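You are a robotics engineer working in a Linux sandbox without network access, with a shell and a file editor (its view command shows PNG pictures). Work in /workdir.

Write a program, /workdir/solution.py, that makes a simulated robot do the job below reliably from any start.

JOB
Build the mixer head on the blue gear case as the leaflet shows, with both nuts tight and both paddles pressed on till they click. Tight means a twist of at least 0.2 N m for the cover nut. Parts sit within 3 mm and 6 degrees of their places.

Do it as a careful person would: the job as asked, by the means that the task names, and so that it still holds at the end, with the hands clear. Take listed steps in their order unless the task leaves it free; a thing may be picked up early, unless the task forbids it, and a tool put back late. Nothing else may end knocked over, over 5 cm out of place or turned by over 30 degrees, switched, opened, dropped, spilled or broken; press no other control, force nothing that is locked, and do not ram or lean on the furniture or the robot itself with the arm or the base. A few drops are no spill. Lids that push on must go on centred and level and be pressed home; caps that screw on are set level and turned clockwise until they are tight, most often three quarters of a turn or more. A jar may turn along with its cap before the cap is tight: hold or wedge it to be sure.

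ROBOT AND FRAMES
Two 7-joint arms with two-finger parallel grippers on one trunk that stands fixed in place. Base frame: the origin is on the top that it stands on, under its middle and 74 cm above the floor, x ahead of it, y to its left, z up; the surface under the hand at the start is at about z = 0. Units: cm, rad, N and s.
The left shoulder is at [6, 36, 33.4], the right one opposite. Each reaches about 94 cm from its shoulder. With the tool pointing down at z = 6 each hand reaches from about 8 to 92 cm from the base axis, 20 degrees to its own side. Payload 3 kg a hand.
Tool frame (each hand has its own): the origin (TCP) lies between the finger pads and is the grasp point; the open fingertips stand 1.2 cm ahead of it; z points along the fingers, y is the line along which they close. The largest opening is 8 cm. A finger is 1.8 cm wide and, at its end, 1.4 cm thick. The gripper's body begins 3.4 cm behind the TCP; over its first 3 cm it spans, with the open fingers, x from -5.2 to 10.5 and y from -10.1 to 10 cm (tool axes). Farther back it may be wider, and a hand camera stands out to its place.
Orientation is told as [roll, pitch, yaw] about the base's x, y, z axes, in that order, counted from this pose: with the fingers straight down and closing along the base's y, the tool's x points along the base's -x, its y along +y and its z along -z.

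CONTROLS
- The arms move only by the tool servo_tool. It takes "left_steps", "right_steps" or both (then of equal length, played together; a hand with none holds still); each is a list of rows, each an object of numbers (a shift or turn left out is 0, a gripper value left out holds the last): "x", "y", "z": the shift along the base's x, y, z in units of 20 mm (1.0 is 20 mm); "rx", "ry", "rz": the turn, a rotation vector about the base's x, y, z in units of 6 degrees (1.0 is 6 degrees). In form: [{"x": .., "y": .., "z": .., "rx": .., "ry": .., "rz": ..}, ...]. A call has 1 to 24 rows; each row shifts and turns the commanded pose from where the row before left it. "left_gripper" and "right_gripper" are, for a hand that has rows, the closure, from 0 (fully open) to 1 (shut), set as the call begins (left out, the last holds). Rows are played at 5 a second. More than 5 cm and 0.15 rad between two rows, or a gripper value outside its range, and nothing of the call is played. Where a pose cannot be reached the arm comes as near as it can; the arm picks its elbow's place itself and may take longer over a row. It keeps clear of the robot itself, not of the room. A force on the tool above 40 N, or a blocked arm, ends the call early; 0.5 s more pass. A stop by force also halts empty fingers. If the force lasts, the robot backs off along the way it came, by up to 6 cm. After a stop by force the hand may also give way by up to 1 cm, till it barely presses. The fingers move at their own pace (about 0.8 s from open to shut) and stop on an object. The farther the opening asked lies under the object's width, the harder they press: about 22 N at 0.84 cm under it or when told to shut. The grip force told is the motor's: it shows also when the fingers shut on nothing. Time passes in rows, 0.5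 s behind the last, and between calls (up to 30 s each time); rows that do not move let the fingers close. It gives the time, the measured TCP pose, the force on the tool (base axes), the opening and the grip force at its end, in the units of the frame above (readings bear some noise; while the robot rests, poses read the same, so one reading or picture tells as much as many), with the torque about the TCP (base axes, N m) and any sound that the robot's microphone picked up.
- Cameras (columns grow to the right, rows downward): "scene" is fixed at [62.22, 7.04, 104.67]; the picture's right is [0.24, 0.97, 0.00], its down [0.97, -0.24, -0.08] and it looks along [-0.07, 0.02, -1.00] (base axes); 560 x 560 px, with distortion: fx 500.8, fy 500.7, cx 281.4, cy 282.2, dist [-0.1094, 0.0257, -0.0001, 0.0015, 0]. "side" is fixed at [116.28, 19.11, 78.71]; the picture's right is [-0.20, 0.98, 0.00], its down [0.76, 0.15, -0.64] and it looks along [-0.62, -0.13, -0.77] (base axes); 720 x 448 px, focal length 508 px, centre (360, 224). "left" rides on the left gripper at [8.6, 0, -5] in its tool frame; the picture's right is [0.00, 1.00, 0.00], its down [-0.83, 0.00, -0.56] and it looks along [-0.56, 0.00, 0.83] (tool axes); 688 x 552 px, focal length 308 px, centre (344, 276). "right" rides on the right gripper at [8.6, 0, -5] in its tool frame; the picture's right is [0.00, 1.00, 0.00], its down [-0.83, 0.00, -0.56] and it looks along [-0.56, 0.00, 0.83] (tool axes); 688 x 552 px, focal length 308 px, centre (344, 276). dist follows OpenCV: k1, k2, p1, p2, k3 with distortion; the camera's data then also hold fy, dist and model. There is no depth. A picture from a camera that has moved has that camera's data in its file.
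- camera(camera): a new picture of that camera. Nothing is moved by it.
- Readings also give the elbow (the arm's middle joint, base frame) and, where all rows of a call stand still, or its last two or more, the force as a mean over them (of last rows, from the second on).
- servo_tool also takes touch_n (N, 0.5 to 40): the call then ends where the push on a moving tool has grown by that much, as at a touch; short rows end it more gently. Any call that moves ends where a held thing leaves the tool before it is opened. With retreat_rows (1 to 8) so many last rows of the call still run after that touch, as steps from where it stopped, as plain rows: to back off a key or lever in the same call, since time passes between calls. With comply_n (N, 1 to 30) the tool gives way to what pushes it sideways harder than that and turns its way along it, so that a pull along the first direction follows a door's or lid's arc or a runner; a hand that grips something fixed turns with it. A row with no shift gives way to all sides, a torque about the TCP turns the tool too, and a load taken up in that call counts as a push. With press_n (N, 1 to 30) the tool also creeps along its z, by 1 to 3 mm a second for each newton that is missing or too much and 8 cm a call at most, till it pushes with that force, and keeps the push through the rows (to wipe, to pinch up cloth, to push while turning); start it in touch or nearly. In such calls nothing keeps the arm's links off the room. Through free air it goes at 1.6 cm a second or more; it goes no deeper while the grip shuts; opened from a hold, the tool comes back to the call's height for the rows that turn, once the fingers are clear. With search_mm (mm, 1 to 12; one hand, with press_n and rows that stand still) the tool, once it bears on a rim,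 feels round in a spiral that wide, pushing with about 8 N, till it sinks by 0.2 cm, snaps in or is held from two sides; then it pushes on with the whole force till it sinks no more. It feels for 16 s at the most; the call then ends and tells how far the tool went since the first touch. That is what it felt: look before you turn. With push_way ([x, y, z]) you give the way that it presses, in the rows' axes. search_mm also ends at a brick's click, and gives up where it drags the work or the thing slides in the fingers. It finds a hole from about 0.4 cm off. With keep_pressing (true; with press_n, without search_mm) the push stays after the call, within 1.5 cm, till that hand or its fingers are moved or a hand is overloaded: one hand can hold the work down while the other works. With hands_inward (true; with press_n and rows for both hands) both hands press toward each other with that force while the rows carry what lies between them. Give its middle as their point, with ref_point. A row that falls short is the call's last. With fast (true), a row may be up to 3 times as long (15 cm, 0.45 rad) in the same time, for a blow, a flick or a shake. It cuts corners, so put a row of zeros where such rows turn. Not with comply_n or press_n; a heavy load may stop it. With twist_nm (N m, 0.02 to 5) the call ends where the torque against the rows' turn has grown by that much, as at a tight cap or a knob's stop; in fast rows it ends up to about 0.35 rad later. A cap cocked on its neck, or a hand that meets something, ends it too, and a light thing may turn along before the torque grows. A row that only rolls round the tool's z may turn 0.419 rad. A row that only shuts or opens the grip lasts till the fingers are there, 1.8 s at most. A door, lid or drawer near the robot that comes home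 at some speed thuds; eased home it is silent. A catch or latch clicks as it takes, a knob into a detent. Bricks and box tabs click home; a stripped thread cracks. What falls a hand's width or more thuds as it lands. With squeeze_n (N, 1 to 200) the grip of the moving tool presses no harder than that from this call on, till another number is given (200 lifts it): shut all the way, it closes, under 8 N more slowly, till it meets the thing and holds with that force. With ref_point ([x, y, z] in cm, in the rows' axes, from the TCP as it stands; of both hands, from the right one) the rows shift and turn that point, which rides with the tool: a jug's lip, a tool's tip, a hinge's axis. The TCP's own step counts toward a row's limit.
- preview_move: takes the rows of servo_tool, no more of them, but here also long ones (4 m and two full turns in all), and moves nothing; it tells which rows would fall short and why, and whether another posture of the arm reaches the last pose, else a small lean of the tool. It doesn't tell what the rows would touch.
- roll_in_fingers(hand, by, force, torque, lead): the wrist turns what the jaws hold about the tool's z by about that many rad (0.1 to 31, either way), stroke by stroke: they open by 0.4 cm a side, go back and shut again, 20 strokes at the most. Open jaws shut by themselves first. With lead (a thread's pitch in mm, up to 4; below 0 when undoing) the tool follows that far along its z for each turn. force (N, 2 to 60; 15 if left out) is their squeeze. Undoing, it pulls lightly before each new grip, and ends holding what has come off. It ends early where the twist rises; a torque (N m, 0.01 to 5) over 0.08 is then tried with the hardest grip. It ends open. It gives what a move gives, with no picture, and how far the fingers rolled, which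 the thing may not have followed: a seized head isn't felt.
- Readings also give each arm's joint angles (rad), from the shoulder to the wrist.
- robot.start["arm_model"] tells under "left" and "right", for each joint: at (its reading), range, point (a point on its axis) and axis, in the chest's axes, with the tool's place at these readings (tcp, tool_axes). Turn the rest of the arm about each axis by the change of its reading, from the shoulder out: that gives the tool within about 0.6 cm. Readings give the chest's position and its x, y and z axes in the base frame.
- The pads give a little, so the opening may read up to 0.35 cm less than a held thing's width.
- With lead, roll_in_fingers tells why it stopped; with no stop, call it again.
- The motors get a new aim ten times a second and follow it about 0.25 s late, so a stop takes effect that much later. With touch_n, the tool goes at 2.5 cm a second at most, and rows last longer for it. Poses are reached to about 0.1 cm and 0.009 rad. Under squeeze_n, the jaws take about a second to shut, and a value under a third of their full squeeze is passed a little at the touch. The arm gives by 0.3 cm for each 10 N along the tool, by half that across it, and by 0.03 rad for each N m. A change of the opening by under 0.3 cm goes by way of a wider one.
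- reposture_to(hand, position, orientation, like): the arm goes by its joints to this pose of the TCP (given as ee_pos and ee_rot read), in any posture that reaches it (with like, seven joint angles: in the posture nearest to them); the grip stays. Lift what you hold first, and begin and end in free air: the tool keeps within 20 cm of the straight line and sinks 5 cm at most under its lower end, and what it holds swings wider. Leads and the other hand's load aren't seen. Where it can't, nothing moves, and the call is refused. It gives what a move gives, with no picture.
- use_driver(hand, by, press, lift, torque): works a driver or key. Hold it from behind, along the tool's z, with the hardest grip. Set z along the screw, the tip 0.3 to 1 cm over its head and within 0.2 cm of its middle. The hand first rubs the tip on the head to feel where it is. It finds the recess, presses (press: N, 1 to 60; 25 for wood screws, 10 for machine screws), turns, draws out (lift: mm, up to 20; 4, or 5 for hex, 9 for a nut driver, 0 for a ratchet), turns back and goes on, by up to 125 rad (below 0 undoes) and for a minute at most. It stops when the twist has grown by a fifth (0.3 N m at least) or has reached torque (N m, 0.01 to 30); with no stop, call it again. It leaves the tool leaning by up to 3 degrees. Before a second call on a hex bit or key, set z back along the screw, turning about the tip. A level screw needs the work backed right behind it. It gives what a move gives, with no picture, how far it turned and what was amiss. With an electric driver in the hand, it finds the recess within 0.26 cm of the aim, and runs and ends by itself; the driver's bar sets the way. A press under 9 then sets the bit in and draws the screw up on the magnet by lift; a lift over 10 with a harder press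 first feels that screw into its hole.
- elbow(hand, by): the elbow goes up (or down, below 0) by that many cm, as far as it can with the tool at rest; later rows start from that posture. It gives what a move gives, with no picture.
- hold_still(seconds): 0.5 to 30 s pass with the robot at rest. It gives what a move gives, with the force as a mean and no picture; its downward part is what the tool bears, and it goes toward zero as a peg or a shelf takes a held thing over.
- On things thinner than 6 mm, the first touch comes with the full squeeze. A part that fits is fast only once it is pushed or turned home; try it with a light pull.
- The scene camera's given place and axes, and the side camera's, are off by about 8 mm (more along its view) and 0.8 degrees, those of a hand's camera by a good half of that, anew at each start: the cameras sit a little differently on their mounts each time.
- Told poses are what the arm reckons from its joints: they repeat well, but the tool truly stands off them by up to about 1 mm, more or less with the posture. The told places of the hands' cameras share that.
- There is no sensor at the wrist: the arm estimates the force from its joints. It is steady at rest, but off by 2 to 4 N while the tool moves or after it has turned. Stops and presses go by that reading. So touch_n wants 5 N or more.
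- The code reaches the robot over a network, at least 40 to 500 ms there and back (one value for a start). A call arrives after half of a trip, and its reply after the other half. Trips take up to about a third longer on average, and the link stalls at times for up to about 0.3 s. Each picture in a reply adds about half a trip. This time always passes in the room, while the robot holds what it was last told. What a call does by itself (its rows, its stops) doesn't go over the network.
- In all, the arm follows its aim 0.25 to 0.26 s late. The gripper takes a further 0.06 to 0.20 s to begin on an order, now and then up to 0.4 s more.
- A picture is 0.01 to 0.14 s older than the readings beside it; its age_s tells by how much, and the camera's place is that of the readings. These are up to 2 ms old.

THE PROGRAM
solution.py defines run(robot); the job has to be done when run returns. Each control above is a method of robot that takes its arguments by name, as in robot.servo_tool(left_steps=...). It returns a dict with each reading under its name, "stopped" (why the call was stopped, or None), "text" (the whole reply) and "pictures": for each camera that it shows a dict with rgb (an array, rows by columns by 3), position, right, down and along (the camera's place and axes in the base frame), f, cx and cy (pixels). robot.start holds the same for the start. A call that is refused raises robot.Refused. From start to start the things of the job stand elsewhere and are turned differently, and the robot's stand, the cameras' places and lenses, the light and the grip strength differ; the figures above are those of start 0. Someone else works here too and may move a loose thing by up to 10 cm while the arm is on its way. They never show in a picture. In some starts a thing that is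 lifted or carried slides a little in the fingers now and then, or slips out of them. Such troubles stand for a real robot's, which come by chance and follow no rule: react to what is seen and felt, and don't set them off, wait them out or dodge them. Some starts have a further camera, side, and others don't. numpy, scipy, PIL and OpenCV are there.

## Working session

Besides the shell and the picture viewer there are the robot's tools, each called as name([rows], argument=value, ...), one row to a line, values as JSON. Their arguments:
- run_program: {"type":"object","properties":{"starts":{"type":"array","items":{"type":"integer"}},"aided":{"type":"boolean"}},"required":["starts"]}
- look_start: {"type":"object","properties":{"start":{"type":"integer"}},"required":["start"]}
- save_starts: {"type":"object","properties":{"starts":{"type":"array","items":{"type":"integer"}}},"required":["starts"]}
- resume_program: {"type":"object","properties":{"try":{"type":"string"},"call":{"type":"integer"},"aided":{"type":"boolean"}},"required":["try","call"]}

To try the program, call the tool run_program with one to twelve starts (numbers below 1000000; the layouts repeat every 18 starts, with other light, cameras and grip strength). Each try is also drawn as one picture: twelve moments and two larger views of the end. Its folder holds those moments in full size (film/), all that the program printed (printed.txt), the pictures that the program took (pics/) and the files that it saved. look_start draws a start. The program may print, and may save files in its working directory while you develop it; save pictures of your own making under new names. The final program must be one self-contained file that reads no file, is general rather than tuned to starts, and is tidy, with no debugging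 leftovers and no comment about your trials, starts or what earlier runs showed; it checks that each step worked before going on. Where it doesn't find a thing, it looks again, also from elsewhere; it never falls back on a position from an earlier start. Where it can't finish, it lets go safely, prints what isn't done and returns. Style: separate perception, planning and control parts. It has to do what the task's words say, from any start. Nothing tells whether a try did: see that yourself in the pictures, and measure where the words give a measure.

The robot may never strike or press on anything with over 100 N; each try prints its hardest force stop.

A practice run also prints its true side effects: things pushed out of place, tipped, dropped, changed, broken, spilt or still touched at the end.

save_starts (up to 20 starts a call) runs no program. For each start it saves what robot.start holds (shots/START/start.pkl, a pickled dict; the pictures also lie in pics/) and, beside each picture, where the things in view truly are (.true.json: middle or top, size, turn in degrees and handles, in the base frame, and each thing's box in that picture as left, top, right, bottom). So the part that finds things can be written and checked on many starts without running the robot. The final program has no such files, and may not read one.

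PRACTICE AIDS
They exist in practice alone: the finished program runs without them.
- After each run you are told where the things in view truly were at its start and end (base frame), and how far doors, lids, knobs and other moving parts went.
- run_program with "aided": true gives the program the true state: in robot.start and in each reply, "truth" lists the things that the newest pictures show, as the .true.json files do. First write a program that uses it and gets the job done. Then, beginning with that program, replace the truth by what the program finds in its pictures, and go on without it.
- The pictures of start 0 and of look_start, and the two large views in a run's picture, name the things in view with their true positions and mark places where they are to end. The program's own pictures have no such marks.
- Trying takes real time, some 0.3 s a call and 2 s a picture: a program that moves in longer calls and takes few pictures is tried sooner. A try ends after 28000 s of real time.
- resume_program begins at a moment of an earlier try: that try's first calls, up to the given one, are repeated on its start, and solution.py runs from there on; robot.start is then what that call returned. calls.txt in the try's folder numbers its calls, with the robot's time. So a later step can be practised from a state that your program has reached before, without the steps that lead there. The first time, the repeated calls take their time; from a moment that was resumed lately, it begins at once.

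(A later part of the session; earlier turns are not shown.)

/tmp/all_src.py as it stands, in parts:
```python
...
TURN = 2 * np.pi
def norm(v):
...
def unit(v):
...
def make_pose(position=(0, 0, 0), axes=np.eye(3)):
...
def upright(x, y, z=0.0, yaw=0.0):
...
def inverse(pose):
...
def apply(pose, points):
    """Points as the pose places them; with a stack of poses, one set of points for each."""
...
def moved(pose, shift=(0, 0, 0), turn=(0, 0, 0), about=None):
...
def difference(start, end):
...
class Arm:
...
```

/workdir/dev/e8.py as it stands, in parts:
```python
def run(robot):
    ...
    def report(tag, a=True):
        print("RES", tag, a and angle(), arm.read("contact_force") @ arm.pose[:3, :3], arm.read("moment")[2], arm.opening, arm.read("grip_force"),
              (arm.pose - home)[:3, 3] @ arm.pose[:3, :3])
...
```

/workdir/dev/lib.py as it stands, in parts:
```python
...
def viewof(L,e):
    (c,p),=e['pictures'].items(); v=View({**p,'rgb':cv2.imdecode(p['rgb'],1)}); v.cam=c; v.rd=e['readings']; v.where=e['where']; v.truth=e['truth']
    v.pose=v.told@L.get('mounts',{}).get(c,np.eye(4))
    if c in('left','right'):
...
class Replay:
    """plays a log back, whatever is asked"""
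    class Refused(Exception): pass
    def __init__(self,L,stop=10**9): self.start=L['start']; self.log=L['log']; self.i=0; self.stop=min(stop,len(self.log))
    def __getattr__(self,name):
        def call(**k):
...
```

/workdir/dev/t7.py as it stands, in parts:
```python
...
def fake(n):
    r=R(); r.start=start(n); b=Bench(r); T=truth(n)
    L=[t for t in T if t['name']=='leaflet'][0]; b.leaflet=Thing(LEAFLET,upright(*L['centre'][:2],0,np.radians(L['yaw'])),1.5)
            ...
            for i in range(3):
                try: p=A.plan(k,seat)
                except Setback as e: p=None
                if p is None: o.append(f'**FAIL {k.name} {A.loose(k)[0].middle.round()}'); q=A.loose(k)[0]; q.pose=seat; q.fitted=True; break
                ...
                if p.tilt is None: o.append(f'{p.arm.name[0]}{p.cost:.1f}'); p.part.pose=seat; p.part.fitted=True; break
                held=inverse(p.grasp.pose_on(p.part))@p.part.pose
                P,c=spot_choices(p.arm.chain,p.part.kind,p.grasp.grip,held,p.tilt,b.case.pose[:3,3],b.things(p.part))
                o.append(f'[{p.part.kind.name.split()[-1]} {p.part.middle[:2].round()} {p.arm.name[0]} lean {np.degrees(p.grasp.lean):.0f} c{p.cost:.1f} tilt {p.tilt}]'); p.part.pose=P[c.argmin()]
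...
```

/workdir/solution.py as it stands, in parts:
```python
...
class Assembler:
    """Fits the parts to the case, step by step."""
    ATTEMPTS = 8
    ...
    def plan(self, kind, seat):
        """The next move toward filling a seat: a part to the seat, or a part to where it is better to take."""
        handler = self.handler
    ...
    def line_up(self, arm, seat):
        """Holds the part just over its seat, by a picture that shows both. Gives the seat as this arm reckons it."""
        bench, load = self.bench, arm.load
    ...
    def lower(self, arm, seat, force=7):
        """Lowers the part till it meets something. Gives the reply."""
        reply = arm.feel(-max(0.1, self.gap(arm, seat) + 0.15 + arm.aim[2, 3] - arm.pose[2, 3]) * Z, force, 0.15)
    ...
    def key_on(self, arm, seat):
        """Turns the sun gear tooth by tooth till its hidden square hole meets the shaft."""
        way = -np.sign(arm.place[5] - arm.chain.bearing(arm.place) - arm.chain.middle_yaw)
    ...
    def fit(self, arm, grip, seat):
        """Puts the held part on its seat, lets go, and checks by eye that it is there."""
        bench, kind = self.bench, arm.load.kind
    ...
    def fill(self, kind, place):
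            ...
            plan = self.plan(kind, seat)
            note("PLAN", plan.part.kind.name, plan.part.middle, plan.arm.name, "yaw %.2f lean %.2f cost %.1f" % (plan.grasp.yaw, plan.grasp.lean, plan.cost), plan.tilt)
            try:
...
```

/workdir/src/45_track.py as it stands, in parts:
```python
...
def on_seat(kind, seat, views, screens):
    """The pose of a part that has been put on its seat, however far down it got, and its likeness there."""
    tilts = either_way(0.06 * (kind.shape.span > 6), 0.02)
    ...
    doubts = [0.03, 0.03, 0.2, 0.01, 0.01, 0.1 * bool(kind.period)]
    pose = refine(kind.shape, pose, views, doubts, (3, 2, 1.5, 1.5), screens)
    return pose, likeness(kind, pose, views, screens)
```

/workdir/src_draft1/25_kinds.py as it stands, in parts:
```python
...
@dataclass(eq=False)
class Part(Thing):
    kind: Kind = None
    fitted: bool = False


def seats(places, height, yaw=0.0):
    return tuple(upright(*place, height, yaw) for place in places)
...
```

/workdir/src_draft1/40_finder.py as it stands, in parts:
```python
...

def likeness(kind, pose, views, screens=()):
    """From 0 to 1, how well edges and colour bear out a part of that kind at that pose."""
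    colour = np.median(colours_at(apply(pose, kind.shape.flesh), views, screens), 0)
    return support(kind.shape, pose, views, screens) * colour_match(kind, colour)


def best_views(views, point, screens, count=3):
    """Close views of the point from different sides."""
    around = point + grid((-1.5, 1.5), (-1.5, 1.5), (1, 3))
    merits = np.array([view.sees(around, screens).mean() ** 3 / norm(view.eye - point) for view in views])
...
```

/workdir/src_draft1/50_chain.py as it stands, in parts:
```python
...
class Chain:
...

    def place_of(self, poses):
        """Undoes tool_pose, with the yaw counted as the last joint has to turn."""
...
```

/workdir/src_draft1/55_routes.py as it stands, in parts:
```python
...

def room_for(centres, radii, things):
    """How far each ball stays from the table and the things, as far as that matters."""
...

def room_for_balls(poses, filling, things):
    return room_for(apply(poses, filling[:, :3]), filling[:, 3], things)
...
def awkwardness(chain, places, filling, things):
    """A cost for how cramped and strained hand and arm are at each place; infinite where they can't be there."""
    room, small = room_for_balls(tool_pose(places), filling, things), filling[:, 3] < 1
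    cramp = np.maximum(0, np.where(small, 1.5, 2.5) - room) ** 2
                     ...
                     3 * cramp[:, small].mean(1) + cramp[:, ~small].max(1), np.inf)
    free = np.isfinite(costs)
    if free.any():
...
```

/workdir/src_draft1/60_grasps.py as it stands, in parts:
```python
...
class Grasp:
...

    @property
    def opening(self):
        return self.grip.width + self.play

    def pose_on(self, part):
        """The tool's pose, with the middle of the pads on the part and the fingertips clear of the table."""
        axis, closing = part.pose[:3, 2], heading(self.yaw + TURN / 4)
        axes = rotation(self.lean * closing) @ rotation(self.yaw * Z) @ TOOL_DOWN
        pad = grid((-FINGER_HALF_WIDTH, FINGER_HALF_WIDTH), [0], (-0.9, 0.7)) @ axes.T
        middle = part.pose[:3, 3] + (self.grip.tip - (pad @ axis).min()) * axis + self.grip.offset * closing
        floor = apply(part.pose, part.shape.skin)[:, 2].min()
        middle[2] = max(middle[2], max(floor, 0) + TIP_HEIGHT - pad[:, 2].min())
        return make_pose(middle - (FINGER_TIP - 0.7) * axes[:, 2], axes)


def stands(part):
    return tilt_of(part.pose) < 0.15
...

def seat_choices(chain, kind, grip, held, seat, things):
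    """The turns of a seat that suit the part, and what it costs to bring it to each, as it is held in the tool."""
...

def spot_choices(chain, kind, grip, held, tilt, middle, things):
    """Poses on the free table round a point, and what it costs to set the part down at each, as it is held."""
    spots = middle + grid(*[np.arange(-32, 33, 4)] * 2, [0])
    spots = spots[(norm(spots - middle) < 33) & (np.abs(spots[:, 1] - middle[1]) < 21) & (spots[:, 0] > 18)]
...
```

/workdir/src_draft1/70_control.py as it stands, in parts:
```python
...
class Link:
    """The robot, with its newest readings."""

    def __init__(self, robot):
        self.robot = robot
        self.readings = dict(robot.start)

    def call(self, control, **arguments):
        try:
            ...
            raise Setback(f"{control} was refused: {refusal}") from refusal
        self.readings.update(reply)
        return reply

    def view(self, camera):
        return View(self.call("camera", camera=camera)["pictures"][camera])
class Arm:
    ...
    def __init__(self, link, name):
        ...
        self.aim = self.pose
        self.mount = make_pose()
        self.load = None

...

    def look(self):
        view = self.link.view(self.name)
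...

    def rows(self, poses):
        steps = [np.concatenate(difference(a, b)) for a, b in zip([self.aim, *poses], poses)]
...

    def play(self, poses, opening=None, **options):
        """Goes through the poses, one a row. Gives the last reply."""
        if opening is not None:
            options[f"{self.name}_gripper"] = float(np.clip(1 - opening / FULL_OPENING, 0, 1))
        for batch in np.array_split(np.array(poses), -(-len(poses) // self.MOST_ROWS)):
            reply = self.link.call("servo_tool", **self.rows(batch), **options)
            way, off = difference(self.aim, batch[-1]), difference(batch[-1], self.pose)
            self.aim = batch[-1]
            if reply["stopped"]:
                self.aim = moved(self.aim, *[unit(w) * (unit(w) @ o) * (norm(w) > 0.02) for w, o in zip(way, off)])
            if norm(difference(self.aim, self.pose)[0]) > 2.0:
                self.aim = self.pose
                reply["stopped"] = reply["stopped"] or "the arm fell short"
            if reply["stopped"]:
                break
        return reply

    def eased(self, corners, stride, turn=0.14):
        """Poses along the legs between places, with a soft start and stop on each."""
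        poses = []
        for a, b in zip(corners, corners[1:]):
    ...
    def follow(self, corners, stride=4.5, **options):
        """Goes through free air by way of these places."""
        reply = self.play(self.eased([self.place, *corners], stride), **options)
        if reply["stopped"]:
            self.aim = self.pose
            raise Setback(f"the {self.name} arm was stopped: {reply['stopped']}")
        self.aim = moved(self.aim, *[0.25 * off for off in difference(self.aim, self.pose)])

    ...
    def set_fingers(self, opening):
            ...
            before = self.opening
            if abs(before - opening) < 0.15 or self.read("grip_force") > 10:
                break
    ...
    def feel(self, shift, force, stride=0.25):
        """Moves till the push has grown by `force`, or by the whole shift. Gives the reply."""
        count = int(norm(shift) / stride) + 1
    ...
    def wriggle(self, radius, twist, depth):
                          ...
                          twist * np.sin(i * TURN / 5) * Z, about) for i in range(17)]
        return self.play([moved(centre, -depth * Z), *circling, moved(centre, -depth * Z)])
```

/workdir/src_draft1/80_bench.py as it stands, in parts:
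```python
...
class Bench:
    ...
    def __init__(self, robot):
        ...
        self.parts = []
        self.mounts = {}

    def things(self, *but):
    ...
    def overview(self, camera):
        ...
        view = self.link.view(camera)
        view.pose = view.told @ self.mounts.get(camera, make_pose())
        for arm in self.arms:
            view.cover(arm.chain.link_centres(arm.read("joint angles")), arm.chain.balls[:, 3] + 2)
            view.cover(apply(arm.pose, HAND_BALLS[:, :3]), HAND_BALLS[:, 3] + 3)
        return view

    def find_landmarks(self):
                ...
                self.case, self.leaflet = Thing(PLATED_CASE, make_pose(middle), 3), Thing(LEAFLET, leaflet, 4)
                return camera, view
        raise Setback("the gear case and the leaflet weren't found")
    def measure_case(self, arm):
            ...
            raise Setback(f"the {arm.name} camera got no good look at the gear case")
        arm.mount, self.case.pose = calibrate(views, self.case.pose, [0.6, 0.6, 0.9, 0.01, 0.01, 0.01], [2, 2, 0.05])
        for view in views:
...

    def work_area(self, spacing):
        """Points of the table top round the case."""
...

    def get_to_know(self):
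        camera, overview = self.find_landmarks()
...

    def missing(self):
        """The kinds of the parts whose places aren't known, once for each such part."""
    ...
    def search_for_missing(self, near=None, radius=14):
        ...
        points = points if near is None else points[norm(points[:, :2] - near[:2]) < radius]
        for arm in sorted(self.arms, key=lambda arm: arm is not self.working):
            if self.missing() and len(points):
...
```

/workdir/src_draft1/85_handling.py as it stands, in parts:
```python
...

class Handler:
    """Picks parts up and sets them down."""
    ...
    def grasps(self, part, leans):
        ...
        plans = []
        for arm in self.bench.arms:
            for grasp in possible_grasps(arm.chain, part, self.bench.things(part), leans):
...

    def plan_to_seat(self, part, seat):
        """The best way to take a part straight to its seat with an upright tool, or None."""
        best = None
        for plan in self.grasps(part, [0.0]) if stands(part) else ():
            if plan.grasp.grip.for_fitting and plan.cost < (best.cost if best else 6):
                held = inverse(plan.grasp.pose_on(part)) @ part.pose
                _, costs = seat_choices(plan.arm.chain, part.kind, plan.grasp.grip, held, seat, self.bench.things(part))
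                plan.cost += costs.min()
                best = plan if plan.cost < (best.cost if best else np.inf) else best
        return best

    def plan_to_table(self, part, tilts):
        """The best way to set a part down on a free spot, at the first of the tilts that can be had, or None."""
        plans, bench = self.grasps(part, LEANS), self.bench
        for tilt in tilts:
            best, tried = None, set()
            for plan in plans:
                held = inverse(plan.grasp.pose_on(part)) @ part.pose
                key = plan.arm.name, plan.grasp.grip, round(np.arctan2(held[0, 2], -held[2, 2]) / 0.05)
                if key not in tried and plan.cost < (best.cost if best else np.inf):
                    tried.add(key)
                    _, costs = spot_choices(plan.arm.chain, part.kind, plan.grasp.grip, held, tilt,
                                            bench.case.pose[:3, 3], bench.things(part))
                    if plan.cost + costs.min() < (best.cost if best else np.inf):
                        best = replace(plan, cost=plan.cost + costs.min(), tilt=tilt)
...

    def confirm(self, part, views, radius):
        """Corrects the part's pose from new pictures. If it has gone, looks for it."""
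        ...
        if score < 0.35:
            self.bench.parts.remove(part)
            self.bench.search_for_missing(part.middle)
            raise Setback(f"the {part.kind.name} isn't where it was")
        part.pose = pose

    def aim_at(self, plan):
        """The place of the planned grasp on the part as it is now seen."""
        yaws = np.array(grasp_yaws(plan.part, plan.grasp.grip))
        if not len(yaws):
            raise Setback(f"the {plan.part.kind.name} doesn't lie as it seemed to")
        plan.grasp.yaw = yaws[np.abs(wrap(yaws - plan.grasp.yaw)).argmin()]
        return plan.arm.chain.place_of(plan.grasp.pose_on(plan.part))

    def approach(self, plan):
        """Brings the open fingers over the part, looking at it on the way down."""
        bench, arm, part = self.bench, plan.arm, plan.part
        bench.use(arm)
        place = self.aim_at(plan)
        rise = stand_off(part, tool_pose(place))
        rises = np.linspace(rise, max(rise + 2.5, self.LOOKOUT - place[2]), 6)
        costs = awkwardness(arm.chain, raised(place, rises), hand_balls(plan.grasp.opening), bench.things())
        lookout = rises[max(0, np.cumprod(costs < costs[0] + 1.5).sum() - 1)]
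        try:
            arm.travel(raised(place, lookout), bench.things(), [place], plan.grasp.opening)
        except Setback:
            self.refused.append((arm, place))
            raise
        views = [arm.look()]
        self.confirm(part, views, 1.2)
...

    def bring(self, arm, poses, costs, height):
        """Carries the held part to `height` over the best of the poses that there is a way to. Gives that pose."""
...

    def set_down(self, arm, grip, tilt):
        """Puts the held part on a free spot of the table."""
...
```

```bash
cd /workdir && cat > dev/ed.py <<'E'
def sub(f,a,b,n=1):
    import glob
    f=glob.glob(f'/workdir/src/{f}*.py')[0]; s=open(f).read(); assert s.count(a)==n,(f,a,s.count(a)); open(f,'w').write(s.replace(a,b))
def between(f,a,b,new):
    import glob
    f=glob.glob(f'/workdir/src/{f}*.py')[0]; s=open(f).read(); i=s.index(a); j=s.index(b,i+1) if b else len(s); open(f,'w').write(s[:i]+new+s[j:])
E
python3 - <<'E'
exec(open('/workdir/dev/ed.py').read())
sub('25','''class Part(Thing):
    kind: Kind = None
    fitted: bool = False
''','''class Part(Thing):
    """One part. While a hand holds it by `grip`, its pose is told in the tool frame."""
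    kind: Kind = None
    grip: Grip = None
    fitted: bool = False
''')
sub('45','''however far down it got, and its likeness there."""''','''however far down it got, and its support there."""''')
sub('45','''(3, 2, 1.5, 1.5), screens)
    return pose, likeness(kind, pose, views, screens)
''','''(3, 2, 1.5, 1.5), screens)
    return pose, support(kind.shape, pose, views, screens)
''')
between('40','def likeness(','def best_views','''def likeness(kind, pose, views, screens=()):
    """From 0 to 1, how well edges and colour bear out a part of that kind at that pose."""
    flesh = apply(pose, kind.shape.flesh)
    in_sight = max([view.sees(flesh, screens).mean() for view in views], default=0)
    colour = np.median(colours_at(flesh, views, screens), 0)
    return support(kind.shape, pose, views, screens) * colour_match(kind, colour) * min(1, in_sight / 0.5)


''')
between('55','def room_for(','def room_for_balls','''def room_beside(centres, radii, things):
    """How far each ball stays from the things, as far as that matters."""
    radii = np.broadcast_to(radii, centres.shape[:-1])
    room = np.full(radii.shape, AMPLE_ROOM)
    squares = np.einsum("...i,...i", centres, centres)
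    for thing in things:
        middle, span = thing.middle, thing.shape.span + thing.berth + AMPLE_ROOM
        near = squares - 2 * centres @ middle + middle @ middle < (span + radii) ** 2
        if near.any():
            room[near] = np.minimum(room[near], thing.distance(centres[near]) - radii[near] - thing.berth)
    return room


def room_for(centres, radii, things):
    """How far each ball stays from the things and from the table."""
    return np.minimum(room_beside(centres, radii, things), centres[..., 2] - radii)


''')
between('55','    room, small = room_for_balls(tool_pose(places)','    free = np.isfinite(costs)','''    centres, radii = apply(tool_pose(places), filling[:, :3]), filling[:, 3]
    beside = room_beside(centres, radii, things)
    room = np.minimum(beside, centres[..., 2] - radii)
    costs = 6 * np.mean(np.maximum(0, 1.5 - beside[:, radii < 1]) ** 2, 1) + np.maximum(0, 2.5 - room[:, radii >= 1].min(1)) ** 2
    costs[np.any(room < np.minimum(0.2 * radii, 0.4), 1)] = np.inf
''')
between('60','def seat_choices','def spot_choices','''def seat_choices(chain, load, seat, things):
    """The turns of a seat that suit a held part, and what it costs to bring it to each."""
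    poses = turned(seat, load.kind.period or TURN / 32)
    places, filling = chain.place_of(poses @ inverse(load.pose)), hand_balls(load.grip.width + RELEASE_PLAY)
    costs = np.max([awkwardness(chain, raised(places, load.kind.short + rise), filling, things) for rise in (0.4, 1.5)], 0)
    if load.kind is NUTS:
        costs += np.minimum(costs, 10).mean() + 2 * np.abs(chain.swing(places) - NUT_SWING)
    return poses, costs


''')
sub('60','''def spot_choices(chain, kind, grip, held, tilt, middle, things):
    """Poses on the free table round a point, and what it costs to set the part down at each, as it is held."""
''','''def spot_choices(chain, load, tilt, middle, things):
    """Poses on the free table round a point, and what it costs to set a held part down at each."""
    kind, grip, held = load.kind, load.grip, load.pose
''')
sub('60','''LEANS = ''','''NUT_SWING = 2.45        # how far the tool swings to either side to turn a nut
LEANS = ''')
sub('60','''def stands(part):''','''    def load(self, part):
        """The part as the hand will hold it."""
        return replace(part, pose=inverse(self.pose_on(part)) @ part.pose, grip=self.grip)


def stands(part):''')
sub('60','''axes[:, 2], axes)


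    def load''','''axes[:, 2], axes)

    def load''')
open('/workdir/src/60_grasps.py','a').write('''

def free_swing(chain, posture, place, swing, filling, things):
    """How far the upright tool can turn on the spot toward that swing, with hand and arm clear of the things."""
    turns = np.linspace(0, swing - chain.swing(place), 30)
    poses = tool_pose(place + np.outer(turns, np.eye(6)[5]))
    postures = chain.follow(posture, poses[None])[0][0]
    rooms = (room_for(chain.link_centres(postures), chain.balls[:, 3] + ARM_BERTH, things),
             room_for_balls(poses, filling[filling[:, 3] >= 1], things) - 0.5,
             np.minimum(postures - chain.limits[0], chain.limits[1] - postures) - 0.08)
    free = np.all([np.all(room >= np.minimum(room[0], 0), 1) for room in rooms], 0)
    return turns[np.cumprod(free).sum() - 1]
''')
sub('50','''    def place_of(self, poses):''','''    def swing(self, places):
        """How far the tool is turned from where the last joint is in the middle of its range."""
        return places[..., 5] - self.bearing(places) - self.middle_yaw

    def place_of(self, poses):''')
sub('70','''        self.readings = dict(robot.start)
''','''        self.readings = dict(robot.start)
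        self.sounds = []
''')
sub('70','''        self.readings.update(reply)
''','''        self.readings.update(reply)
        if "heard" in reply:
            self.sounds.append(str(reply["heard"]))
''')
sub('70','''"""The robot, with its newest readings."""''','''"""The robot, with its newest readings and the sounds that it has heard."""''')
sub('70','''        self.mount = make_pose()
''','''        self.camera_shift = apply(self.pose, CAMERA) - link.view(name).eye
        self.mount = None
''')
between('70','    def look(self):','    def rows(','''    @property
    def holds(self):
        return self.load is not None and self.opening > self.load.grip.width - 0.4

    def look(self):
        """A picture of the hand's camera, whose told place is shifted to agree with the tool's."""
        view = self.link.view(self.name)
        view.told, view.tool = moved(view.told, self.camera_shift), self.pose
        view.pose = view.told if self.mount is None else view.told @ self.mount
        view.screens = [Thing(fingers(round(self.opening, 1)), self.pose)]
        return view

''')
between('70','    def play(self','    def eased(','''    def play(self, poses, opening=None, **options):
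        """Goes through the poses, one a row. Tells whether it was stopped by the touch or twist that was asked for."""
        if opening is not None:
            options[f"{self.name}_gripper"] = float(np.clip(1 - opening / FULL_OPENING, 0, 1))
        for batch in np.array_split(np.array(poses), -(-len(poses) // self.MOST_ROWS)):
            reply = self.link.call("servo_tool", **self.rows(batch), **options)
            stop = reply["stopped"] or ("a pose was out of reach" if "out of reach" in reply["text"] else "")
            if "row's line" in stop:
                row = norm((batch - self.pose)[:, :3, 3]).argmin()
                way = unit(difference([self.aim, *batch][row], batch[row])[0])
                self.aim = moved(batch[row], way * (way @ difference(batch[row], self.pose)[0]))
            else:
                self.aim = self.pose if stop else batch[-1]
            if "asked" in stop:
                return True
            if stop:
                raise Setback(f"the {self.name} arm didn't get through ({stop})")
        return False

''')
between('70','        reply = self.play(self.eased([self.place, *corners]','        self.aim = moved(self.aim, *[0.25','''        self.play(self.eased([self.place, *corners], stride), **options)
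''')
sub('70','''or by the whole shift. Gives the reply."""''','''or by the whole shift. Tells whether it touched."""''')
sub('70','''        return self.play([moved(centre, -depth * Z), *circling''','''        self.play([moved(centre, -depth * Z), *circling''')

between('80','        arm.mount, self.case.pose = calibrate','    def work_area','''        mount, case = calibrate(views, self.case.pose, [0.6, 0.6, 0.9, 0.01, 0.01, 0.01], [2, 2, 0.05])
        for view in views:
            view.pose = view.told @ mount
        note("calibrated", arm.name, len(views), mount[:3, 3], case[:2, 3], round(support(CASE, case, views), 2))
        if support(CASE, case, views) < 0.45:
            raise Setback(f"the {arm.name} camera's pictures of the gear case don't agree")
        arm.mount, self.case.pose = mount, case
        return views

    def look_at_case(self, arm, *newcomers):
        """A picture of the hand's camera, set true by the case and the fitted parts, and how far off it was."""
        view = arm.look()
        fitted = [Thing(CASE, self.case.pose), *[part for part in self.parts if part.fitted and part not in newcomers]]
        off = displacement(fitted, view, [*newcomers, *[part for part in self.parts if not part.fitted]])
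        view.pose, view.tool = moved(view.pose, -off), moved(view.tool, -off)
        return view, off

''')
between('80','    def get_to_know','    def missing','''    def place_leaflet(self, overview):
        """Finds the leaflet more closely, now that the case shows how the fixed camera truly sits."""
        mount, _ = calibrate([overview], self.case.pose, [0.8, 0.8, 1.5] + [0.014] * 3, [0] * 3)
        overview.pose = overview.told @ mount
        leaflet = find_leaflet(overview, self.case.pose[:3, 3])
        if leaflet is not None:
            self.leaflet = Thing(LEAFLET, leaflet, 1.5)

    def get_to_know(self):
        """Finds the case, the leaflet and the parts. An arm whose camera can't be set true takes no further part."""
        overview, views = self.find_landmarks(), []
        for arm in sorted(self.arms, key=lambda arm: -self.leaflet.distance(arm.chain.shoulder)):
            with suppress(Setback):
                views += self.measure_case(arm)
                if self.able == [arm]:
                    self.place_leaflet(overview)
                points = self.work_area(4)
                nearer = np.argmin([norm(points - other.chain.shoulder) for other in self.arms], 0)
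                views += self.survey(arm, points[nearer == self.arms.index(arm)], views, 8)
        if not self.able:
            raise Setback("neither hand's camera got a good look at the gear case")
        self.parts = Finder(views, self.work_area(2), self.things()).find([PADDLE_HOLDER, *self.missing()])
        note("found", len(self.parts), "missing", [kind.name for kind in self.missing()])

''')
sub('80','''        self.mounts = {}
''','''
    @property
    def able(self):
        return [arm for arm in self.arms if arm.mount is not None]
''')
sub('80','''        view.pose = view.told @ self.mounts.get(camera, make_pose())
''','')
sub('80','return camera, view','return view')
sub('80','for arm in sorted(self.arms, key=lambda arm: arm is not self.working):','for arm in sorted(self.able, key=lambda arm: arm is not self.working):')
open('/workdir/src/80_bench.py','a').write('''        note("searched", near, "missing", [kind.name for kind in self.missing()], self.parts[-1].middle, round(tilt_of(self.parts[-1].pose), 2))
''')

sub('85','for arm in self.bench.arms:','for arm in self.bench.able:')
between('85','    def plan_to_seat','    def confirm','''    def plan_to_seat(self, part, seat):
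        """The best way to take a part straight to its seat with an upright tool, or None."""
        plans = [plan for plan in self.grasps(part, [0.0]) if plan.grasp.grip.for_fitting and plan.cost < 6] if stands(part) else []
        for plan in plans:
            plan.cost += seat_choices(plan.arm.chain, plan.grasp.load(part), seat, self.bench.things(part))[1].min()
        return cheapest(plans)

    def plan_to_table(self, part, tilts):
        """The best way to set a part down on a free spot, at the first of the tilts that can be had, or None."""
        plans, bench = self.grasps(part, LEANS), self.bench
        for tilt in tilts:
            best, tried = None, set()
            for plan in plans:
                load = plan.grasp.load(part)
                key = plan.arm.name, load.grip, round(np.arctan2(load.pose[0, 2], -load.pose[2, 2]) / 0.05)
                if key not in tried and plan.cost < (best.cost if best else np.inf):
                    tried.add(key)
                    _, costs = spot_choices(plan.arm.chain, load, tilt, bench.case.pose[:3, 3], bench.things(part))
                    best = cheapest([best, replace(plan, cost=plan.cost + costs.min(), tilt=tilt)])
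            if best:
                return best
        return None

''')
sub('85','''class Handler:''','''def cheapest(plans):
    return min([plan for plan in plans if plan and np.isfinite(plan.cost)], key=lambda plan: plan.cost, default=None)


class Handler:''')
between('85','        bench.parts.remove(part)\n        held','    def bring','''        bench.parts.remove(part)
        arm.load = plan.grasp.load(part)
        arm.load.pose[::2, 3] = (inverse(arm.pose) @ part.pose)[::2, 3]
        before = arm.load.pose
        arm.load.pose, score = pose_in_hand(arm.load, arm.look(), bench.things())
        note("held", before[:3, 3], difference(before, arm.load.pose)[0], round(score, 2))
        self.lift(arm)

    @staticmethod
    def lift(arm):
        """Raises the held part off the table, or off the peg that it may be on."""
        on_table = (arm.pose @ arm.load.pose)[2, 3] < 0.5
        arm.follow([raised(arm.place, 1.4 if on_table else arm.load.kind.entry + 1)], 0.7)

    def has_slid(self, arm, view):
        """Corrects the pose of the part in the fingers from a picture. Tells whether it has slid."""
        load = arm.load
        if not arm.holds:
            raise Setback(f"the {load.kind.name} has slipped out of the fingers")
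        steady, steady_support = pose_in_hand(load, view, self.bench.parts)
        slid, slid_support = pose_after_slide(load, view)
        pixels = [view.project(apply(view.tool @ pose, load.shape.skin)) for pose in (steady, slid)]
        has_slid = slid_support > steady_support + 0.05 and norm(pixels[0] - pixels[1]).mean() > 3.5
        note("hold", difference(load.pose, steady)[0], round(steady_support, 2), *difference(steady, slid), round(slid_support, 2), "px %.1f" % norm(pixels[0] - pixels[1]).mean())
        load.pose = slid if has_slid else steady
        return has_slid

''')
between('85','    def set_down',None,'''    def set_down(self, arm, tilt):
        """Puts the held part on a free spot of the table."""
        bench, load = self.bench, arm.load
        spot = self.bring(arm, *spot_choices(arm.chain, load, tilt, bench.case.pose[:3, 3], bench.things()), 1.4)
        self.has_slid(arm, arm.look())
        arm.go(moved(spot, 0.8 * Z) @ inverse(load.pose), stride=1)
        arm.feel(-0.9 * Z, 7, 0.15)
        self.release(arm, PLAY).pose = spot

    def free_hand(self, arm, tilt):
        """After a setback, sets down what the hand still holds, or looks for what it has lost."""
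        for _ in range(2):
            if arm.holds:
                with suppress(Setback):
                    self.lift(arm)
                    self.set_down(arm, tilt)
        if arm.holds:
            with suppress(Setback):
                arm.feel(-(arm.pose @ arm.load.pose)[2, 3] * Z, 11)
                self.release(arm, RELEASE_PLAY)
        if arm.load:
            near, arm.load = (arm.pose @ arm.load.pose)[:3, 3], None
            arm.set_fingers(arm.opening + RELEASE_PLAY)
            arm.follow([raised(arm.place, 5)])
            self.bench.search_for_missing(near)
''')
E
cat > src/90_assembly.py <<'E'


class NutTurner:
    """Screws a nut down with the fingers, stroke by stroke. It begins with the fingers shut on the nut."""
    TIGHT = 0.2
    MOST_STROKES = 40

    def __init__(self, bench, arm, nut, seat):
        self.bench, self.arm, self.nut, self.seat = bench, arm, nut, seat
        self.gap = nut.kind.short
        self.height = arm.place[2] - self.gap

    def free_turn(self, swing):
        arm = self.arm
        return free_swing(arm.chain, arm.read("joint angles"), arm.place, swing, HAND_BALLS, self.bench.things(self.nut))

    def turn(self, angle, sink, pace, **options):
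        """Turns clockwise. Tells whether the twist stopped it."""
        shares = np.linspace(0, 1, int(angle / pace) + 2)[1:]
        return self.arm.play([moved(self.arm.aim, -sink * share * Z, -angle * share * Z) for share in shares], **options)

    def grip_anew(self):
        """Lets go, turns back, looks how far down the nut is and grips it again."""
        arm, nut = self.arm, self.nut
        arm.set_fingers(nut.grip.width + RELEASE_PLAY)
        turn = self.free_turn(NUT_SWING)
        back = np.r_[self.seat[:2, 3], self.height + self.gap, 0, 0, arm.place[5] + turn]
        arm.play(tool_pose(np.linspace(arm.place, back, int(abs(turn) / 0.4) + 2)[1:]), fast=True)
        pose, score = on_seat(nut.kind, self.seat, [arm.look()], self.bench.things(nut))
        note("nut", round(self.gap, 3), "seen", (pose - self.seat)[:3, 3] * 10, round(score, 2), "lag", difference(arm.aim, arm.pose)[0], "turn %.1f" % turn)
        self.gap = pose[2, 3] - self.seat[2, 3]
        arm.set_fingers(0)
        if not arm.holds:
            raise Setback("the nut has come off its stud")

    def run_down(self):
        """Turns the nut till it sinks no more."""
        turned_idly, lowest = 0.0, self.gap
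        for _ in range(self.MOST_STROKES):
            angle = max(0.0, -self.free_turn(-NUT_SWING))
            bite = 0.12 * (self.gap > self.nut.kind.short - 0.1)
            self.turn(angle, np.clip(self.gap, 0, PITCH * angle / TURN) + bite, 0.3 if self.gap > 0.15 else 0.2)
            self.gap = max(0, self.gap - PITCH * angle / TURN)
            self.grip_anew()
            turned_idly = 0.0 if self.gap < lowest - 0.05 else turned_idly + angle
            lowest = lowest if turned_idly else self.gap
            if turned_idly > 4 and self.gap < 0.15:
                return
            if turned_idly > 14:
                break
        raise Setback("the nut doesn't go down its thread")

    def tighten(self):
        """Turns on with the fingers sliding, the longer the weaker their grip, and tries the nut's twist."""
        to_slide = max(3.0, 25 * min(1.5, 20 / self.arm.read("grip_force")) ** 2.5)
        for _ in range(self.MOST_STROKES):
            angle = max(0.0, -self.free_turn(-NUT_SWING))
            if to_slide > 0:
                self.turn(angle, 0, 0.2)
            elif self.turn(angle, 0, 0.05, twist_nm=self.TIGHT):
                return
            to_slide -= angle
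            self.grip_anew()
        raise Setback("the nut doesn't get tight")


class Assembler:
    """Fits the parts to the case, step by step."""
    ATTEMPTS = 14
    HOME = 0.12         # a part is taken to be down when it seems to be no farther than this over its seat
    NEARLY = 0.25       # and when it goes no farther, this will do

    def __init__(self, bench):
        self.bench, self.handler = bench, Handler(bench)

    def loose(self, kind=None):
        return [part for part in self.bench.parts if part.kind.grips and not part.fitted and kind in (None, part.kind)]

    def plan_to_table(self, part):
        """The best way to stand a part up on a free spot, or to come nearer to that, or None."""
        tilts = [tilt for tilt in part.kind.tumbles if tilt < tilt_of(part.pose) + 0.5]
        return self.handler.plan_to_table(part, [0, *tilts])

    def plan(self, kind, seat):
        """The next move toward filling a seat: a part to the seat, or a part to where it is better to take."""
        if not self.loose(kind):
            self.bench.search_for_missing()
        parts = sorted(self.loose(kind), key=lambda part: norm(part.middle - seat[:3, 3]))
        burdens = [other for other in self.loose() if any(other is not part and rests_on(other, part) for part in parts)]
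        plan = None if burdens else cheapest([self.handler.plan_to_seat(part, seat) for part in parts])
        for part in burdens or parts:
            plan = plan or self.plan_to_table(part)
        if plan is None:
            self.bench.parts = [part for part in self.bench.parts if part not in (burdens or parts)]
            raise Setback(f"no {kind.name} was found that a hand can take")
        return plan

    def line_up(self, arm, seat):
        """Holds the part just over its seat, by a picture that shows both. Gives the seat as this arm reckons it."""
        load = arm.load
        view, off = self.bench.look_at_case(arm, replace(load, pose=arm.pose @ load.pose))
        if self.handler.has_slid(arm, view):
            raise Setback(f"the {load.kind.name} has slid in the fingers")
        note("case", off, "lag", difference(arm.aim, arm.pose)[0])
        seat = moved(seat, off * (1, 1, 0))
        hover = arm.chain.place_of(moved(seat, (load.kind.entry + 0.35) * Z) @ inverse(load.pose))
        arm.follow([raised(hover, max(0, arm.place[2] - hover[2] - 0.3)), hover], 1)
        return seat

    @staticmethod
    def gap(arm, seat):
        return (arm.pose @ arm.load.pose)[2, 3] - seat[2, 3] - arm.load.kind.short

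    def lower(self, arm, seat, force=7):
        """Lowers the part till it meets something."""
        arm.feel(-max(0.1, self.gap(arm, seat) + 0.15 + arm.aim[2, 3] - arm.pose[2, 3]) * Z, force, 0.15)
        note("lower", round(self.gap(arm, seat), 2), ((arm.pose @ arm.load.pose) - seat)[:2, 3], arm.read("contact_force"))

    def work_in(self, arm, seat, radii=(0.1, 0.2, 0.3)):
        """Lowers the part, and wriggles it where it sticks, ever wider. Tells whether it got all the way down."""
        self.lower(arm, seat)
        radii = list(radii)
        while radii and self.gap(arm, seat) > self.HOME:
            before = self.gap(arm, seat)
            arm.wriggle(radii[0], 0.05, 0.3 + arm.aim[2, 3] - arm.pose[2, 3])
            self.lower(arm, seat, 6)
            if self.gap(arm, seat) > before - 0.15:
                radii = radii[1:] if before > self.NEARLY else []
        return self.gap(arm, seat) < self.NEARLY

    def key_on(self, arm, seat):
        """Turns the sun gear tooth by tooth till its hidden square hole meets the shaft."""
        way = -np.sign(arm.chain.swing(arm.place))
        for radius, tooth in itertools.product((0.1, 0.2), range(4)):
            hover = moved(seat, (arm.load.kind.entry + 0.2) * Z, way * tooth * TOOTH * Z) @ inverse(arm.load.pose)
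            arm.follow([raised(arm.place, hover[2, 3] - arm.place[2]), arm.chain.place_of(hover)], 1)
            if self.work_in(arm, seat, [radius]):
                return True
        return False

    def press_on(self, arm, seat):
        """Presses a paddle down, ever harder, till it clicks."""
        sounds = self.bench.link.sounds
        sounds.clear()
        if not self.work_in(arm, seat) and self.gap(arm, seat) > 0.8:
            return False
        for _ in range(4):
            if any(word in sound for sound in sounds for word in ("snap", "click")):
                return True
            arm.feel(-0.2 * Z, 8, 0.1)
        return False

    def screw_on(self, arm, seat):
        if not self.work_in(arm, seat):
            return False
        turner = NutTurner(self.bench, arm, arm.load, seat)
        turner.run_down()
        turner.tighten()
        return True

    def tap_down(self, arm, part):
        """Presses the highest point of a cocked ring down with the shut fingers."""
        way = np.arctan2(-part.pose[1, 2], -part.pose[0, 2])
        point = part.pose[:3, 3] + part.grip.offset * heading(way) + (part.shape.height + FINGER_TIP + 1.5) * Z
        places = arm.chain.place_of(tool_pose([np.r_[point, 0, 0, way + turn] for turn in (0, np.pi)]))
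        place = places[awkwardness(arm.chain, places, hand_balls(0), self.bench.things()).argmin()]
        arm.travel(place, self.bench.things(), [raised(place, -2)], opening=0)
        arm.feel(-2.6 * Z, 11, 0.15)
        arm.follow([raised(place, 1.5)], 1.2)

    def inspect(self, arm, part, seat):
        """Looks at a part that was let go on its seat, from more sides if in doubt. Gives how far it stands proud."""
        bench, views = self.bench, []
        for swing in (None, -1.6, 1.6):
            if swing is not None:
                yaw = arm.chain.bearing(part.middle) + arm.chain.middle_yaw + swing
                with suppress(NoWay):
                    arm.travel(viewing_place(part.middle, 20, yaw, 0.6), bench.things(), opening=FULL_OPENING)
            views.append(bench.look_at_case(arm, part)[0])
            part.pose, score = on_seat(part.kind, seat, views, bench.things(part))
            proud = apply(part.pose, part.shape.skin)[:, 2].max() - seat[2, 3] - part.shape.height
            note("inspect", part.kind.name, *difference(seat, part.pose), "proud %.2f" % proud, round(score, 2))
            if score > 0.4 and proud < self.NEARLY:
                break
        if score < 0.35:
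            bench.parts.remove(part)
            bench.search_for_missing(part.middle)
            raise Setback(f"the {part.kind.name} isn't on its seat")
        return proud

    def fit(self, arm, seat):
        """Puts the held part on its seat, lets go, and checks by eye that it is there."""
        bench, kind = self.bench, arm.load.kind
        seat = self.handler.bring(arm, *seat_choices(arm.chain, arm.load, seat, bench.things()), kind.entry + 1)
        put_on = {SUN_GEAR: self.key_on, NUTS: self.screw_on, PADDLES: self.press_on}.get(kind, self.work_in)
        if not put_on(arm, self.line_up(arm, seat)):
            raise Setback(f"the {kind.name} doesn't go on")
        part = self.handler.release(arm, RELEASE_PLAY)
        taps = 3 * (kind is SEALING_RING)
        while self.inspect(arm, part, seat) > self.NEARLY:
            if not taps:
                raise Setback(f"the {kind.name} isn't all the way down")
            self.tap_down(arm, part)
            taps -= 1
        part.pose, part.fitted = upright(*seat[:3, 3], yaw_of(part.pose)), True
        note("FITTED", kind.name)

    def fill(self, kind, place):
        """Gets a part of that kind fitted at that place on the case."""
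        seat = self.bench.case.pose @ place
        last = Setback(f"a {kind.name} was moved again and again without getting to its seat")
        for _ in range(self.ATTEMPTS):
            plan = None
            try:
                plan = self.plan(kind, seat)
                note("PLAN", plan.part.kind.name, plan.part.middle, plan.arm.name, "yaw %.2f lean %.2f cost %.1f" % (plan.grasp.yaw, plan.grasp.lean, plan.cost), plan.tilt)
                self.handler.take(plan)
                if plan.tilt is None:
                    self.fit(plan.arm, seat)
                    return
                self.handler.set_down(plan.arm, plan.tilt)
            except Setback as setback:
                note("SETBACK", setback)
                last = setback
                if plan:
                    self.handler.free_hand(plan.arm, plan.tilt or 0)
        raise last


def rests_on(part, other):
    return part.middle[2] > other.middle[2] and other.distance(apply(part.pose, part.shape.skin) - 0.5 * Z).min() < 0


def run(robot):
    bench = Bench(robot)
    note(bench)
    to_do = [(kind, place) for kind in STEPS for place in kind.seats]
    try:
        bench.get_to_know()
        assembler = Assembler(bench)
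        while to_do:
            assembler.fill(*to_do[0])
            del to_do[0]
        print("The mixer head is built.")
    except Setback as setback:
        print(f"Gave up: {setback}. Not fitted: {', '.join(kind.name for kind, _ in to_do)}.")
    with suppress(Setback):
        bench.use(None)
E
sed -i 's/mounts={\*\*b.mounts, \*\*{a.name: a.mount for a in b.arms}}, offsets={a.name: getattr(a, .offset., np.zeros(3)) for a in b.arms}/mounts={a.name: a.mount for a in b.able}, shifts={a.name: a.camera_shift for a in b.arms}/' dev/hook.py
sed -i "s/^    v.pose=v.told@L.get('mounts'/    v.told=moved(v.told,L.get('shifts',{}).get(c,np.zeros(3)))\n&/" dev/lib.py
python3 - <<'E'
s=open('/workdir/dev/t7.py').read()
s=s.replace("    class Refused(Exception): pass\n","    class Refused(Exception): pass\n    def camera(self,camera): return self.start\n")
s=s.replace("b=Bench(r); T","b=Bench(r); b.arms[0].mount=b.arms[1].mount=np.eye(4); T")
s=s.replace("                held=inverse(p.grasp.pose_on(p.part))@p.part.pose\n","").replace("p.part.kind,p.grasp.grip,held,","p.grasp.load(p.part),")
s=s.replace("                try: p=A.plan(k,seat)\n                except Setback as e: p=None","                keep=list(b.parts)\n                try: p=A.plan(k,seat)\n                except Setback as e: p=None; b.parts=keep")
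open('/workdir/dev/t7.py','w').write(s)
E
./mk.sh; ls /tmp/found*; export OMP_NUM_THREADS=1; python3 dev/t7.py 0 1 2 3 4 5 6 7 8 > /tmp/1.txt & python3 dev/t7.py 9 10 11 12 13 14 15 16 17 > /tmp/2.txt; wait; cat /tmp/1.txt /tmp/2.txt
```

```text
2169 solution.py
/tmp/found0.pkl
/tmp/found1.pkl
/tmp/found2.pkl
/tmp/found3.pkl
/tmp/found4.pkl
/tmp/found5.pkl
/tmp/found6.pkl
/tmp/found7.pkl
/tmp/found8.pkl
/tmp/found9.pkl
0 12s l3.9 l3.2 l0.4 l0.5 l0.9 l4.3 l2.2 l1.3 l5.2 l4.2 l8.4 l0.0 r0.7
1 18s r5.0 r5.1 [gear [85. 10.] l lean -20 c2.8 tilt 0] l0.4 l0.8 r2.0 r4.4 r2.1 r1.4 r2.2 [seal [11. 12.] r lean 20 c2.6 tilt 0] r4.2 [seal [ 2. -8.] r lean -30 c9.9 tilt 0] r4.9 r0.0 r1.1
2 15s l5.5 l5.0 l0.4 l0.1 [gear [ 8. -7.] l lean 35 c3.8 tilt 0] l0.2 [ring [ 8. 20.] l lean 35 c5.0 tilt 0] l4.1 l2.1 l2.0 l2.9 r5.0 r7.9 r0.0 r0.0
3 18s l3.8 l3.8 [gear [11. 10.] l lean -15 c2.3 tilt 0] l0.8 l0.1 l0.2 l4.2 l4.2 r2.5 r2.1 l5.3 r9.3 r0.0 [paddle [ 57. -28.] r lean 45 c13.5 tilt 0] r0.0
4 18s l3.9 l4.3 [gear [81.  3.] l lean -15 c1.7 tilt 0] l0.4 l0.2 [gear [93. 18.] l lean -40 c7.3 tilt 0] l0.2 [ring [ 84. -27.] r lean 10 c8.0 tilt 0] r4.2 l2.8 l1.3 l3.6 l4.2 l4.8 l0.1 [paddle [16. 11.] l lean 20 c1.3 tilt 0] l0.0
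5 20s r3.8 l4.7 l0.6 l0.1 [gear [ 8. -5.] l lean 40 c4.7 tilt 0] l0.2 r4.9 r2.7 r1.5 r1.5 r4.2 r4.8 r0.0 [paddle [86.  5.] l lean -35 c5.1 tilt 0] l0.1
6 19s l3.7 l3.1 l1.7 l0.5 l0.9 r7.7 l2.8 r2.1 r3.5 r5.1 l5.3 l0.0 [paddle [  8. -17.] l lean -30 c4.0 tilt 0] l0.0
7 16s l3.7 r4.1 r2.1 r0.1 r0.2 r4.2 l3.2 l2.3 l6.0 r5.0 r5.8 r0.0 r0.7
8 18s r3.7 r3.5 [gear [  7. -11.] l lean 35 c3.9 tilt 0] l0.4 l0.1 r1.2 r6.2 r2.5 r1.4 r1.7 r4.2 [seal [82.  3.] l lean -20 c5.9 tilt 0] l4.2 l0.7 [paddle [66. -4.] l lean 0 c2.6 tilt 1.73] [paddle [61.  2.] l lean 5 c2.0 tilt 1.73] [paddle [61.  6.] l lean -5 c1.9 tilt 1.73]
9 16s l3.7 l4.3 l0.9 l0.1 l0.2 l4.2 l2.8 l1.9 r2.7 r4.7 l8.9 [paddle [86. 22.] l lean -15 c1.8 tilt 0] l0.0 **FAIL mixing paddle [47.  0.  2.]
10 21s r4.1 r3.4 r0.4 r0.1 [gear [ 12. -12.] l lean -20 c2.5 tilt 0] l0.2 l4.2 l2.3 l1.4 [nut [84. 16.] l lean 15 c1.5 tilt 0] l1.3 r5.1 r4.9 [paddle [ 48. -10.] r lean -20 c2.9 tilt 1.73] [paddle [32.  2.] r lean -20 c8.2 tilt 0] r0.0 [paddle [ 84. -12.] r lean -20 c2.2 tilt 0] r0.0
11 20s r4.2 [bush [ 8. -9.] r lean -20 c2.0 tilt 0] r3.3 l1.1 l0.1 [gear [ 9. -3.] l lean 35 c4.4 tilt 0] l0.2 l4.1 l2.6 r3.6 [nut [ 83. -12.] r lean -10 c1.4 tilt 0] r1.6 r4.2 r7.4 r0.0 l5.5
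12 16s l3.8 [bush [14. -0.] l lean -20 c2.0 tilt 0] l3.3 l0.8 l0.1 r0.9 r4.2 r3.4 r2.1 r2.4 r4.2 [seal [ 90. -11.] r lean 40 c6.4 tilt 0] r4.2 r0.7 **FAIL mixing paddle [90. 10.  4.]
13 15s l5.3 l5.5 l1.3 l0.1 l0.4 r7.9 r2.6 r1.6 r4.1 r4.6 [seal [42. 16.] r lean 20 c5.1 tilt 0] r4.2 r0.0 [paddle [83.  8.] l lean -10 c2.1 tilt 0] l0.0
14 20s r5.6 [bush [ 4. -9.] r lean -25 c3.8 tilt 0] r3.3 r1.8 r0.2 r0.4 r4.2 r2.6 r1.4 l2.6 l4.3 l4.5 [paddle [ 68. -14.] l lean -20 c4.4 tilt 0] l0.0 [paddle [83. -4.] r lean 20 c2.3 tilt 0] r0.0
15 24s l3.7 [bush [ 10. -12.] r lean -15 c3.1 tilt 0] r3.3 [gear [ 11. -21.] l lean -15 c2.7 tilt 0] l0.4 l0.1 [gear [ 8. -4.] l lean 40 c4.9 tilt 0] l0.2 [ring [ 7. 21.] l lean 40 c5.0 tilt 0] l4.1 l2.1 r5.1 [nut [82. -6.] r lean 15 c1.3 tilt 0] r1.7 r4.2 r4.2 r0.0 l1.1
16 14s r4.0 r5.5 r0.4 r0.1 l0.9 l4.2 r3.4 r2.4 r6.4 r7.4 [seal [ 85. -23.] r lean -10 c0.8 tilt 0] r4.2 l1.8 [paddle [85.  8.] l lean 25 c2.7 tilt 0] l0.0
17 14s l4.3 l4.0 [gear [88.  6.] l lean 35 c5.2 tilt 0] l0.4 l0.5 r1.4 [ring [87. -8.] r lean 20 c3.7 tilt 0] r5.6 r2.1 r1.7 l2.2 l5.4 l6.0 l0.0 r0.7
```

```bash
cd /workdir && cat > /tmp/a.py <<'E'
__name__='x'
exec(open('dev/t7.py').read())
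for n in (8,12):
    b=fake(n); A=Assembler(b); print([t for t in truth(n) if 'paddle' in t['name'] or 'leaf' in t['name']], b.case.pose[:3,3])
    b.parts=[p for p in b.parts if 'paddle' in p.kind.name]
    p=[p for p in A.loose() if not stands(p) or p.middle[0]>88][0]; print(p.pose)
    for g in A.handler.grasps(p,np.radians(np.arange(-70,71,10))):
        _,c=spot_choices(g.arm.chain,g.grasp.load(p),0,b.case.pose[:3,3],b.things(p))
        print(g.arm.name,g.grasp.grip.width,round(g.grasp.yaw,2),round(np.degrees(g.grasp.lean)),round(g.cost,1),c.min().round(1))
E
OMP_NUM_THREADS=1 python3 /tmp/a.py; python3 -c "
import cv2,numpy as np,glob
cv2.imwrite('/tmp/o.png',np.hstack([cv2.imread(glob.glob(f'/workdir/shots/{i}/pics/*scene.png')[0]) for i in (8,12,3)]))"
```

```text
[{'name': 'leaflet', 'centre': [47.2, 29.1, 13.3], 'size': [42.0, 19.3, 26.5], 'yaw': 2.0, 'tilt': 0, 'foot_top_z': [0.0, 26.5], 'box': [464, 122, 658, 328]}, {'name': 'mixing paddle', 'centre': [76.6, 9.4, 3.6], 'size': [4.6, 2.3, 7.2], 'yaw': 58.0, 'tilt': 0, 'foot_top_z': [0.0, 7.2], 'box': [481, 356, 511, 379]}, {'name': 'mixing paddle', 'centre': [65.8, -4.1, 0.9], 'size': [4.6, 2.3, 7.2], 'yaw': -125.0, 'tilt': 99, 'foot_top_z': [-0.8, 2.6], 'box': [401, 314, 428, 348]}, {'name': 'paddle holder', 'centre': [76.2, -8.0, 1.2], 'size': [6.0, 13.0, 2.4], 'yaw': -14.0, 'tilt': 0, 'foot_top_z': [0.0, 2.4], 'box': [370, 365, 438, 403]}] [41.01  2.16  0.  ]
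[[-0.54 -0.19 -0.82 68.88]
 [-0.84  0.06  0.53 -6.02]
 [-0.05  0.98 -0.19  1.6 ]
 [ 0.    0.    0.    1.  ]]
right 4.58 -3.71 0 2.1 inf
right 4.58 -3.71 10 2.1 inf
right 4.58 -0.57 0 2.1 inf
right 4.58 -0.57 -10 2.2 inf
left 4.58 -0.57 0 2.4 inf
left 4.58 -3.71 0 2.4 inf
left 4.58 -0.57 -10 2.4 inf
right 4.58 -0.57 10 2.4 inf
left 4.58 -3.71 10 2.5 inf
right 4.58 -3.71 20 2.5 inf
left 4.58 -0.57 10 2.6 inf
right 4.58 -0.57 -20 2.7 3.3
left 4.58 -0.57 -20 2.8 3.5
left 4.58 -0.57 20 2.8 inf
left 4.58 -3.71 20 2.8 inf
right 4.58 -0.57 20 3.0 inf
left 4.58 -3.71 -10 3.2 inf
right 4.58 -3.71 -10 3.2 inf
right 4.58 -3.71 30 3.3 inf
right 4.58 -0.57 30 3.8 inf
left 4.58 -3.71 30 4.0 inf
right 4.58 -3.71 40 4.6 inf
right 4.58 -0.57 40 4.8 inf
left 4.58 -0.57 -30 7.4 1.0
right 4.58 -0.57 -30 8.0 1.2
right 4.58 -3.71 50 8.3 5.0
[{'name': 'leaflet', 'centre': [63.3, 29.6, 13.3], 'size': [42.0, 19.3, 26.5], 'yaw': -10.0, 'tilt': 0, 'foot_top_z': [0.0, 26.5], 'box': [427, 54, 650, 292]}, {'name': 'mixing paddle', 'centre': [90.2, 9.8, 3.6], 'size': [4.6, 2.3, 7.2], 'yaw': 43.0, 'tilt': 0, 'foot_top_z': [0.0, 7.2], 'box': [531, 309, 567, 344]}, {'name': 'mixing paddle', 'centre': [75.2, -7.8, 3.6], 'size': [4.6, 2.3, 7.2], 'yaw': 25.0, 'tilt': 0, 'foot_top_z': [0.0, 7.2], 'box': [395, 291, 422, 329]}] [51.23  2.    0.  ]
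[[ 0.73 -0.68  0.   90.2 ]
 [ 0.68  0.73  0.    9.8 ]
 [ 0.    0.    1.    0.  ]
 [ 0.    0.    0.    1.  ]]
```

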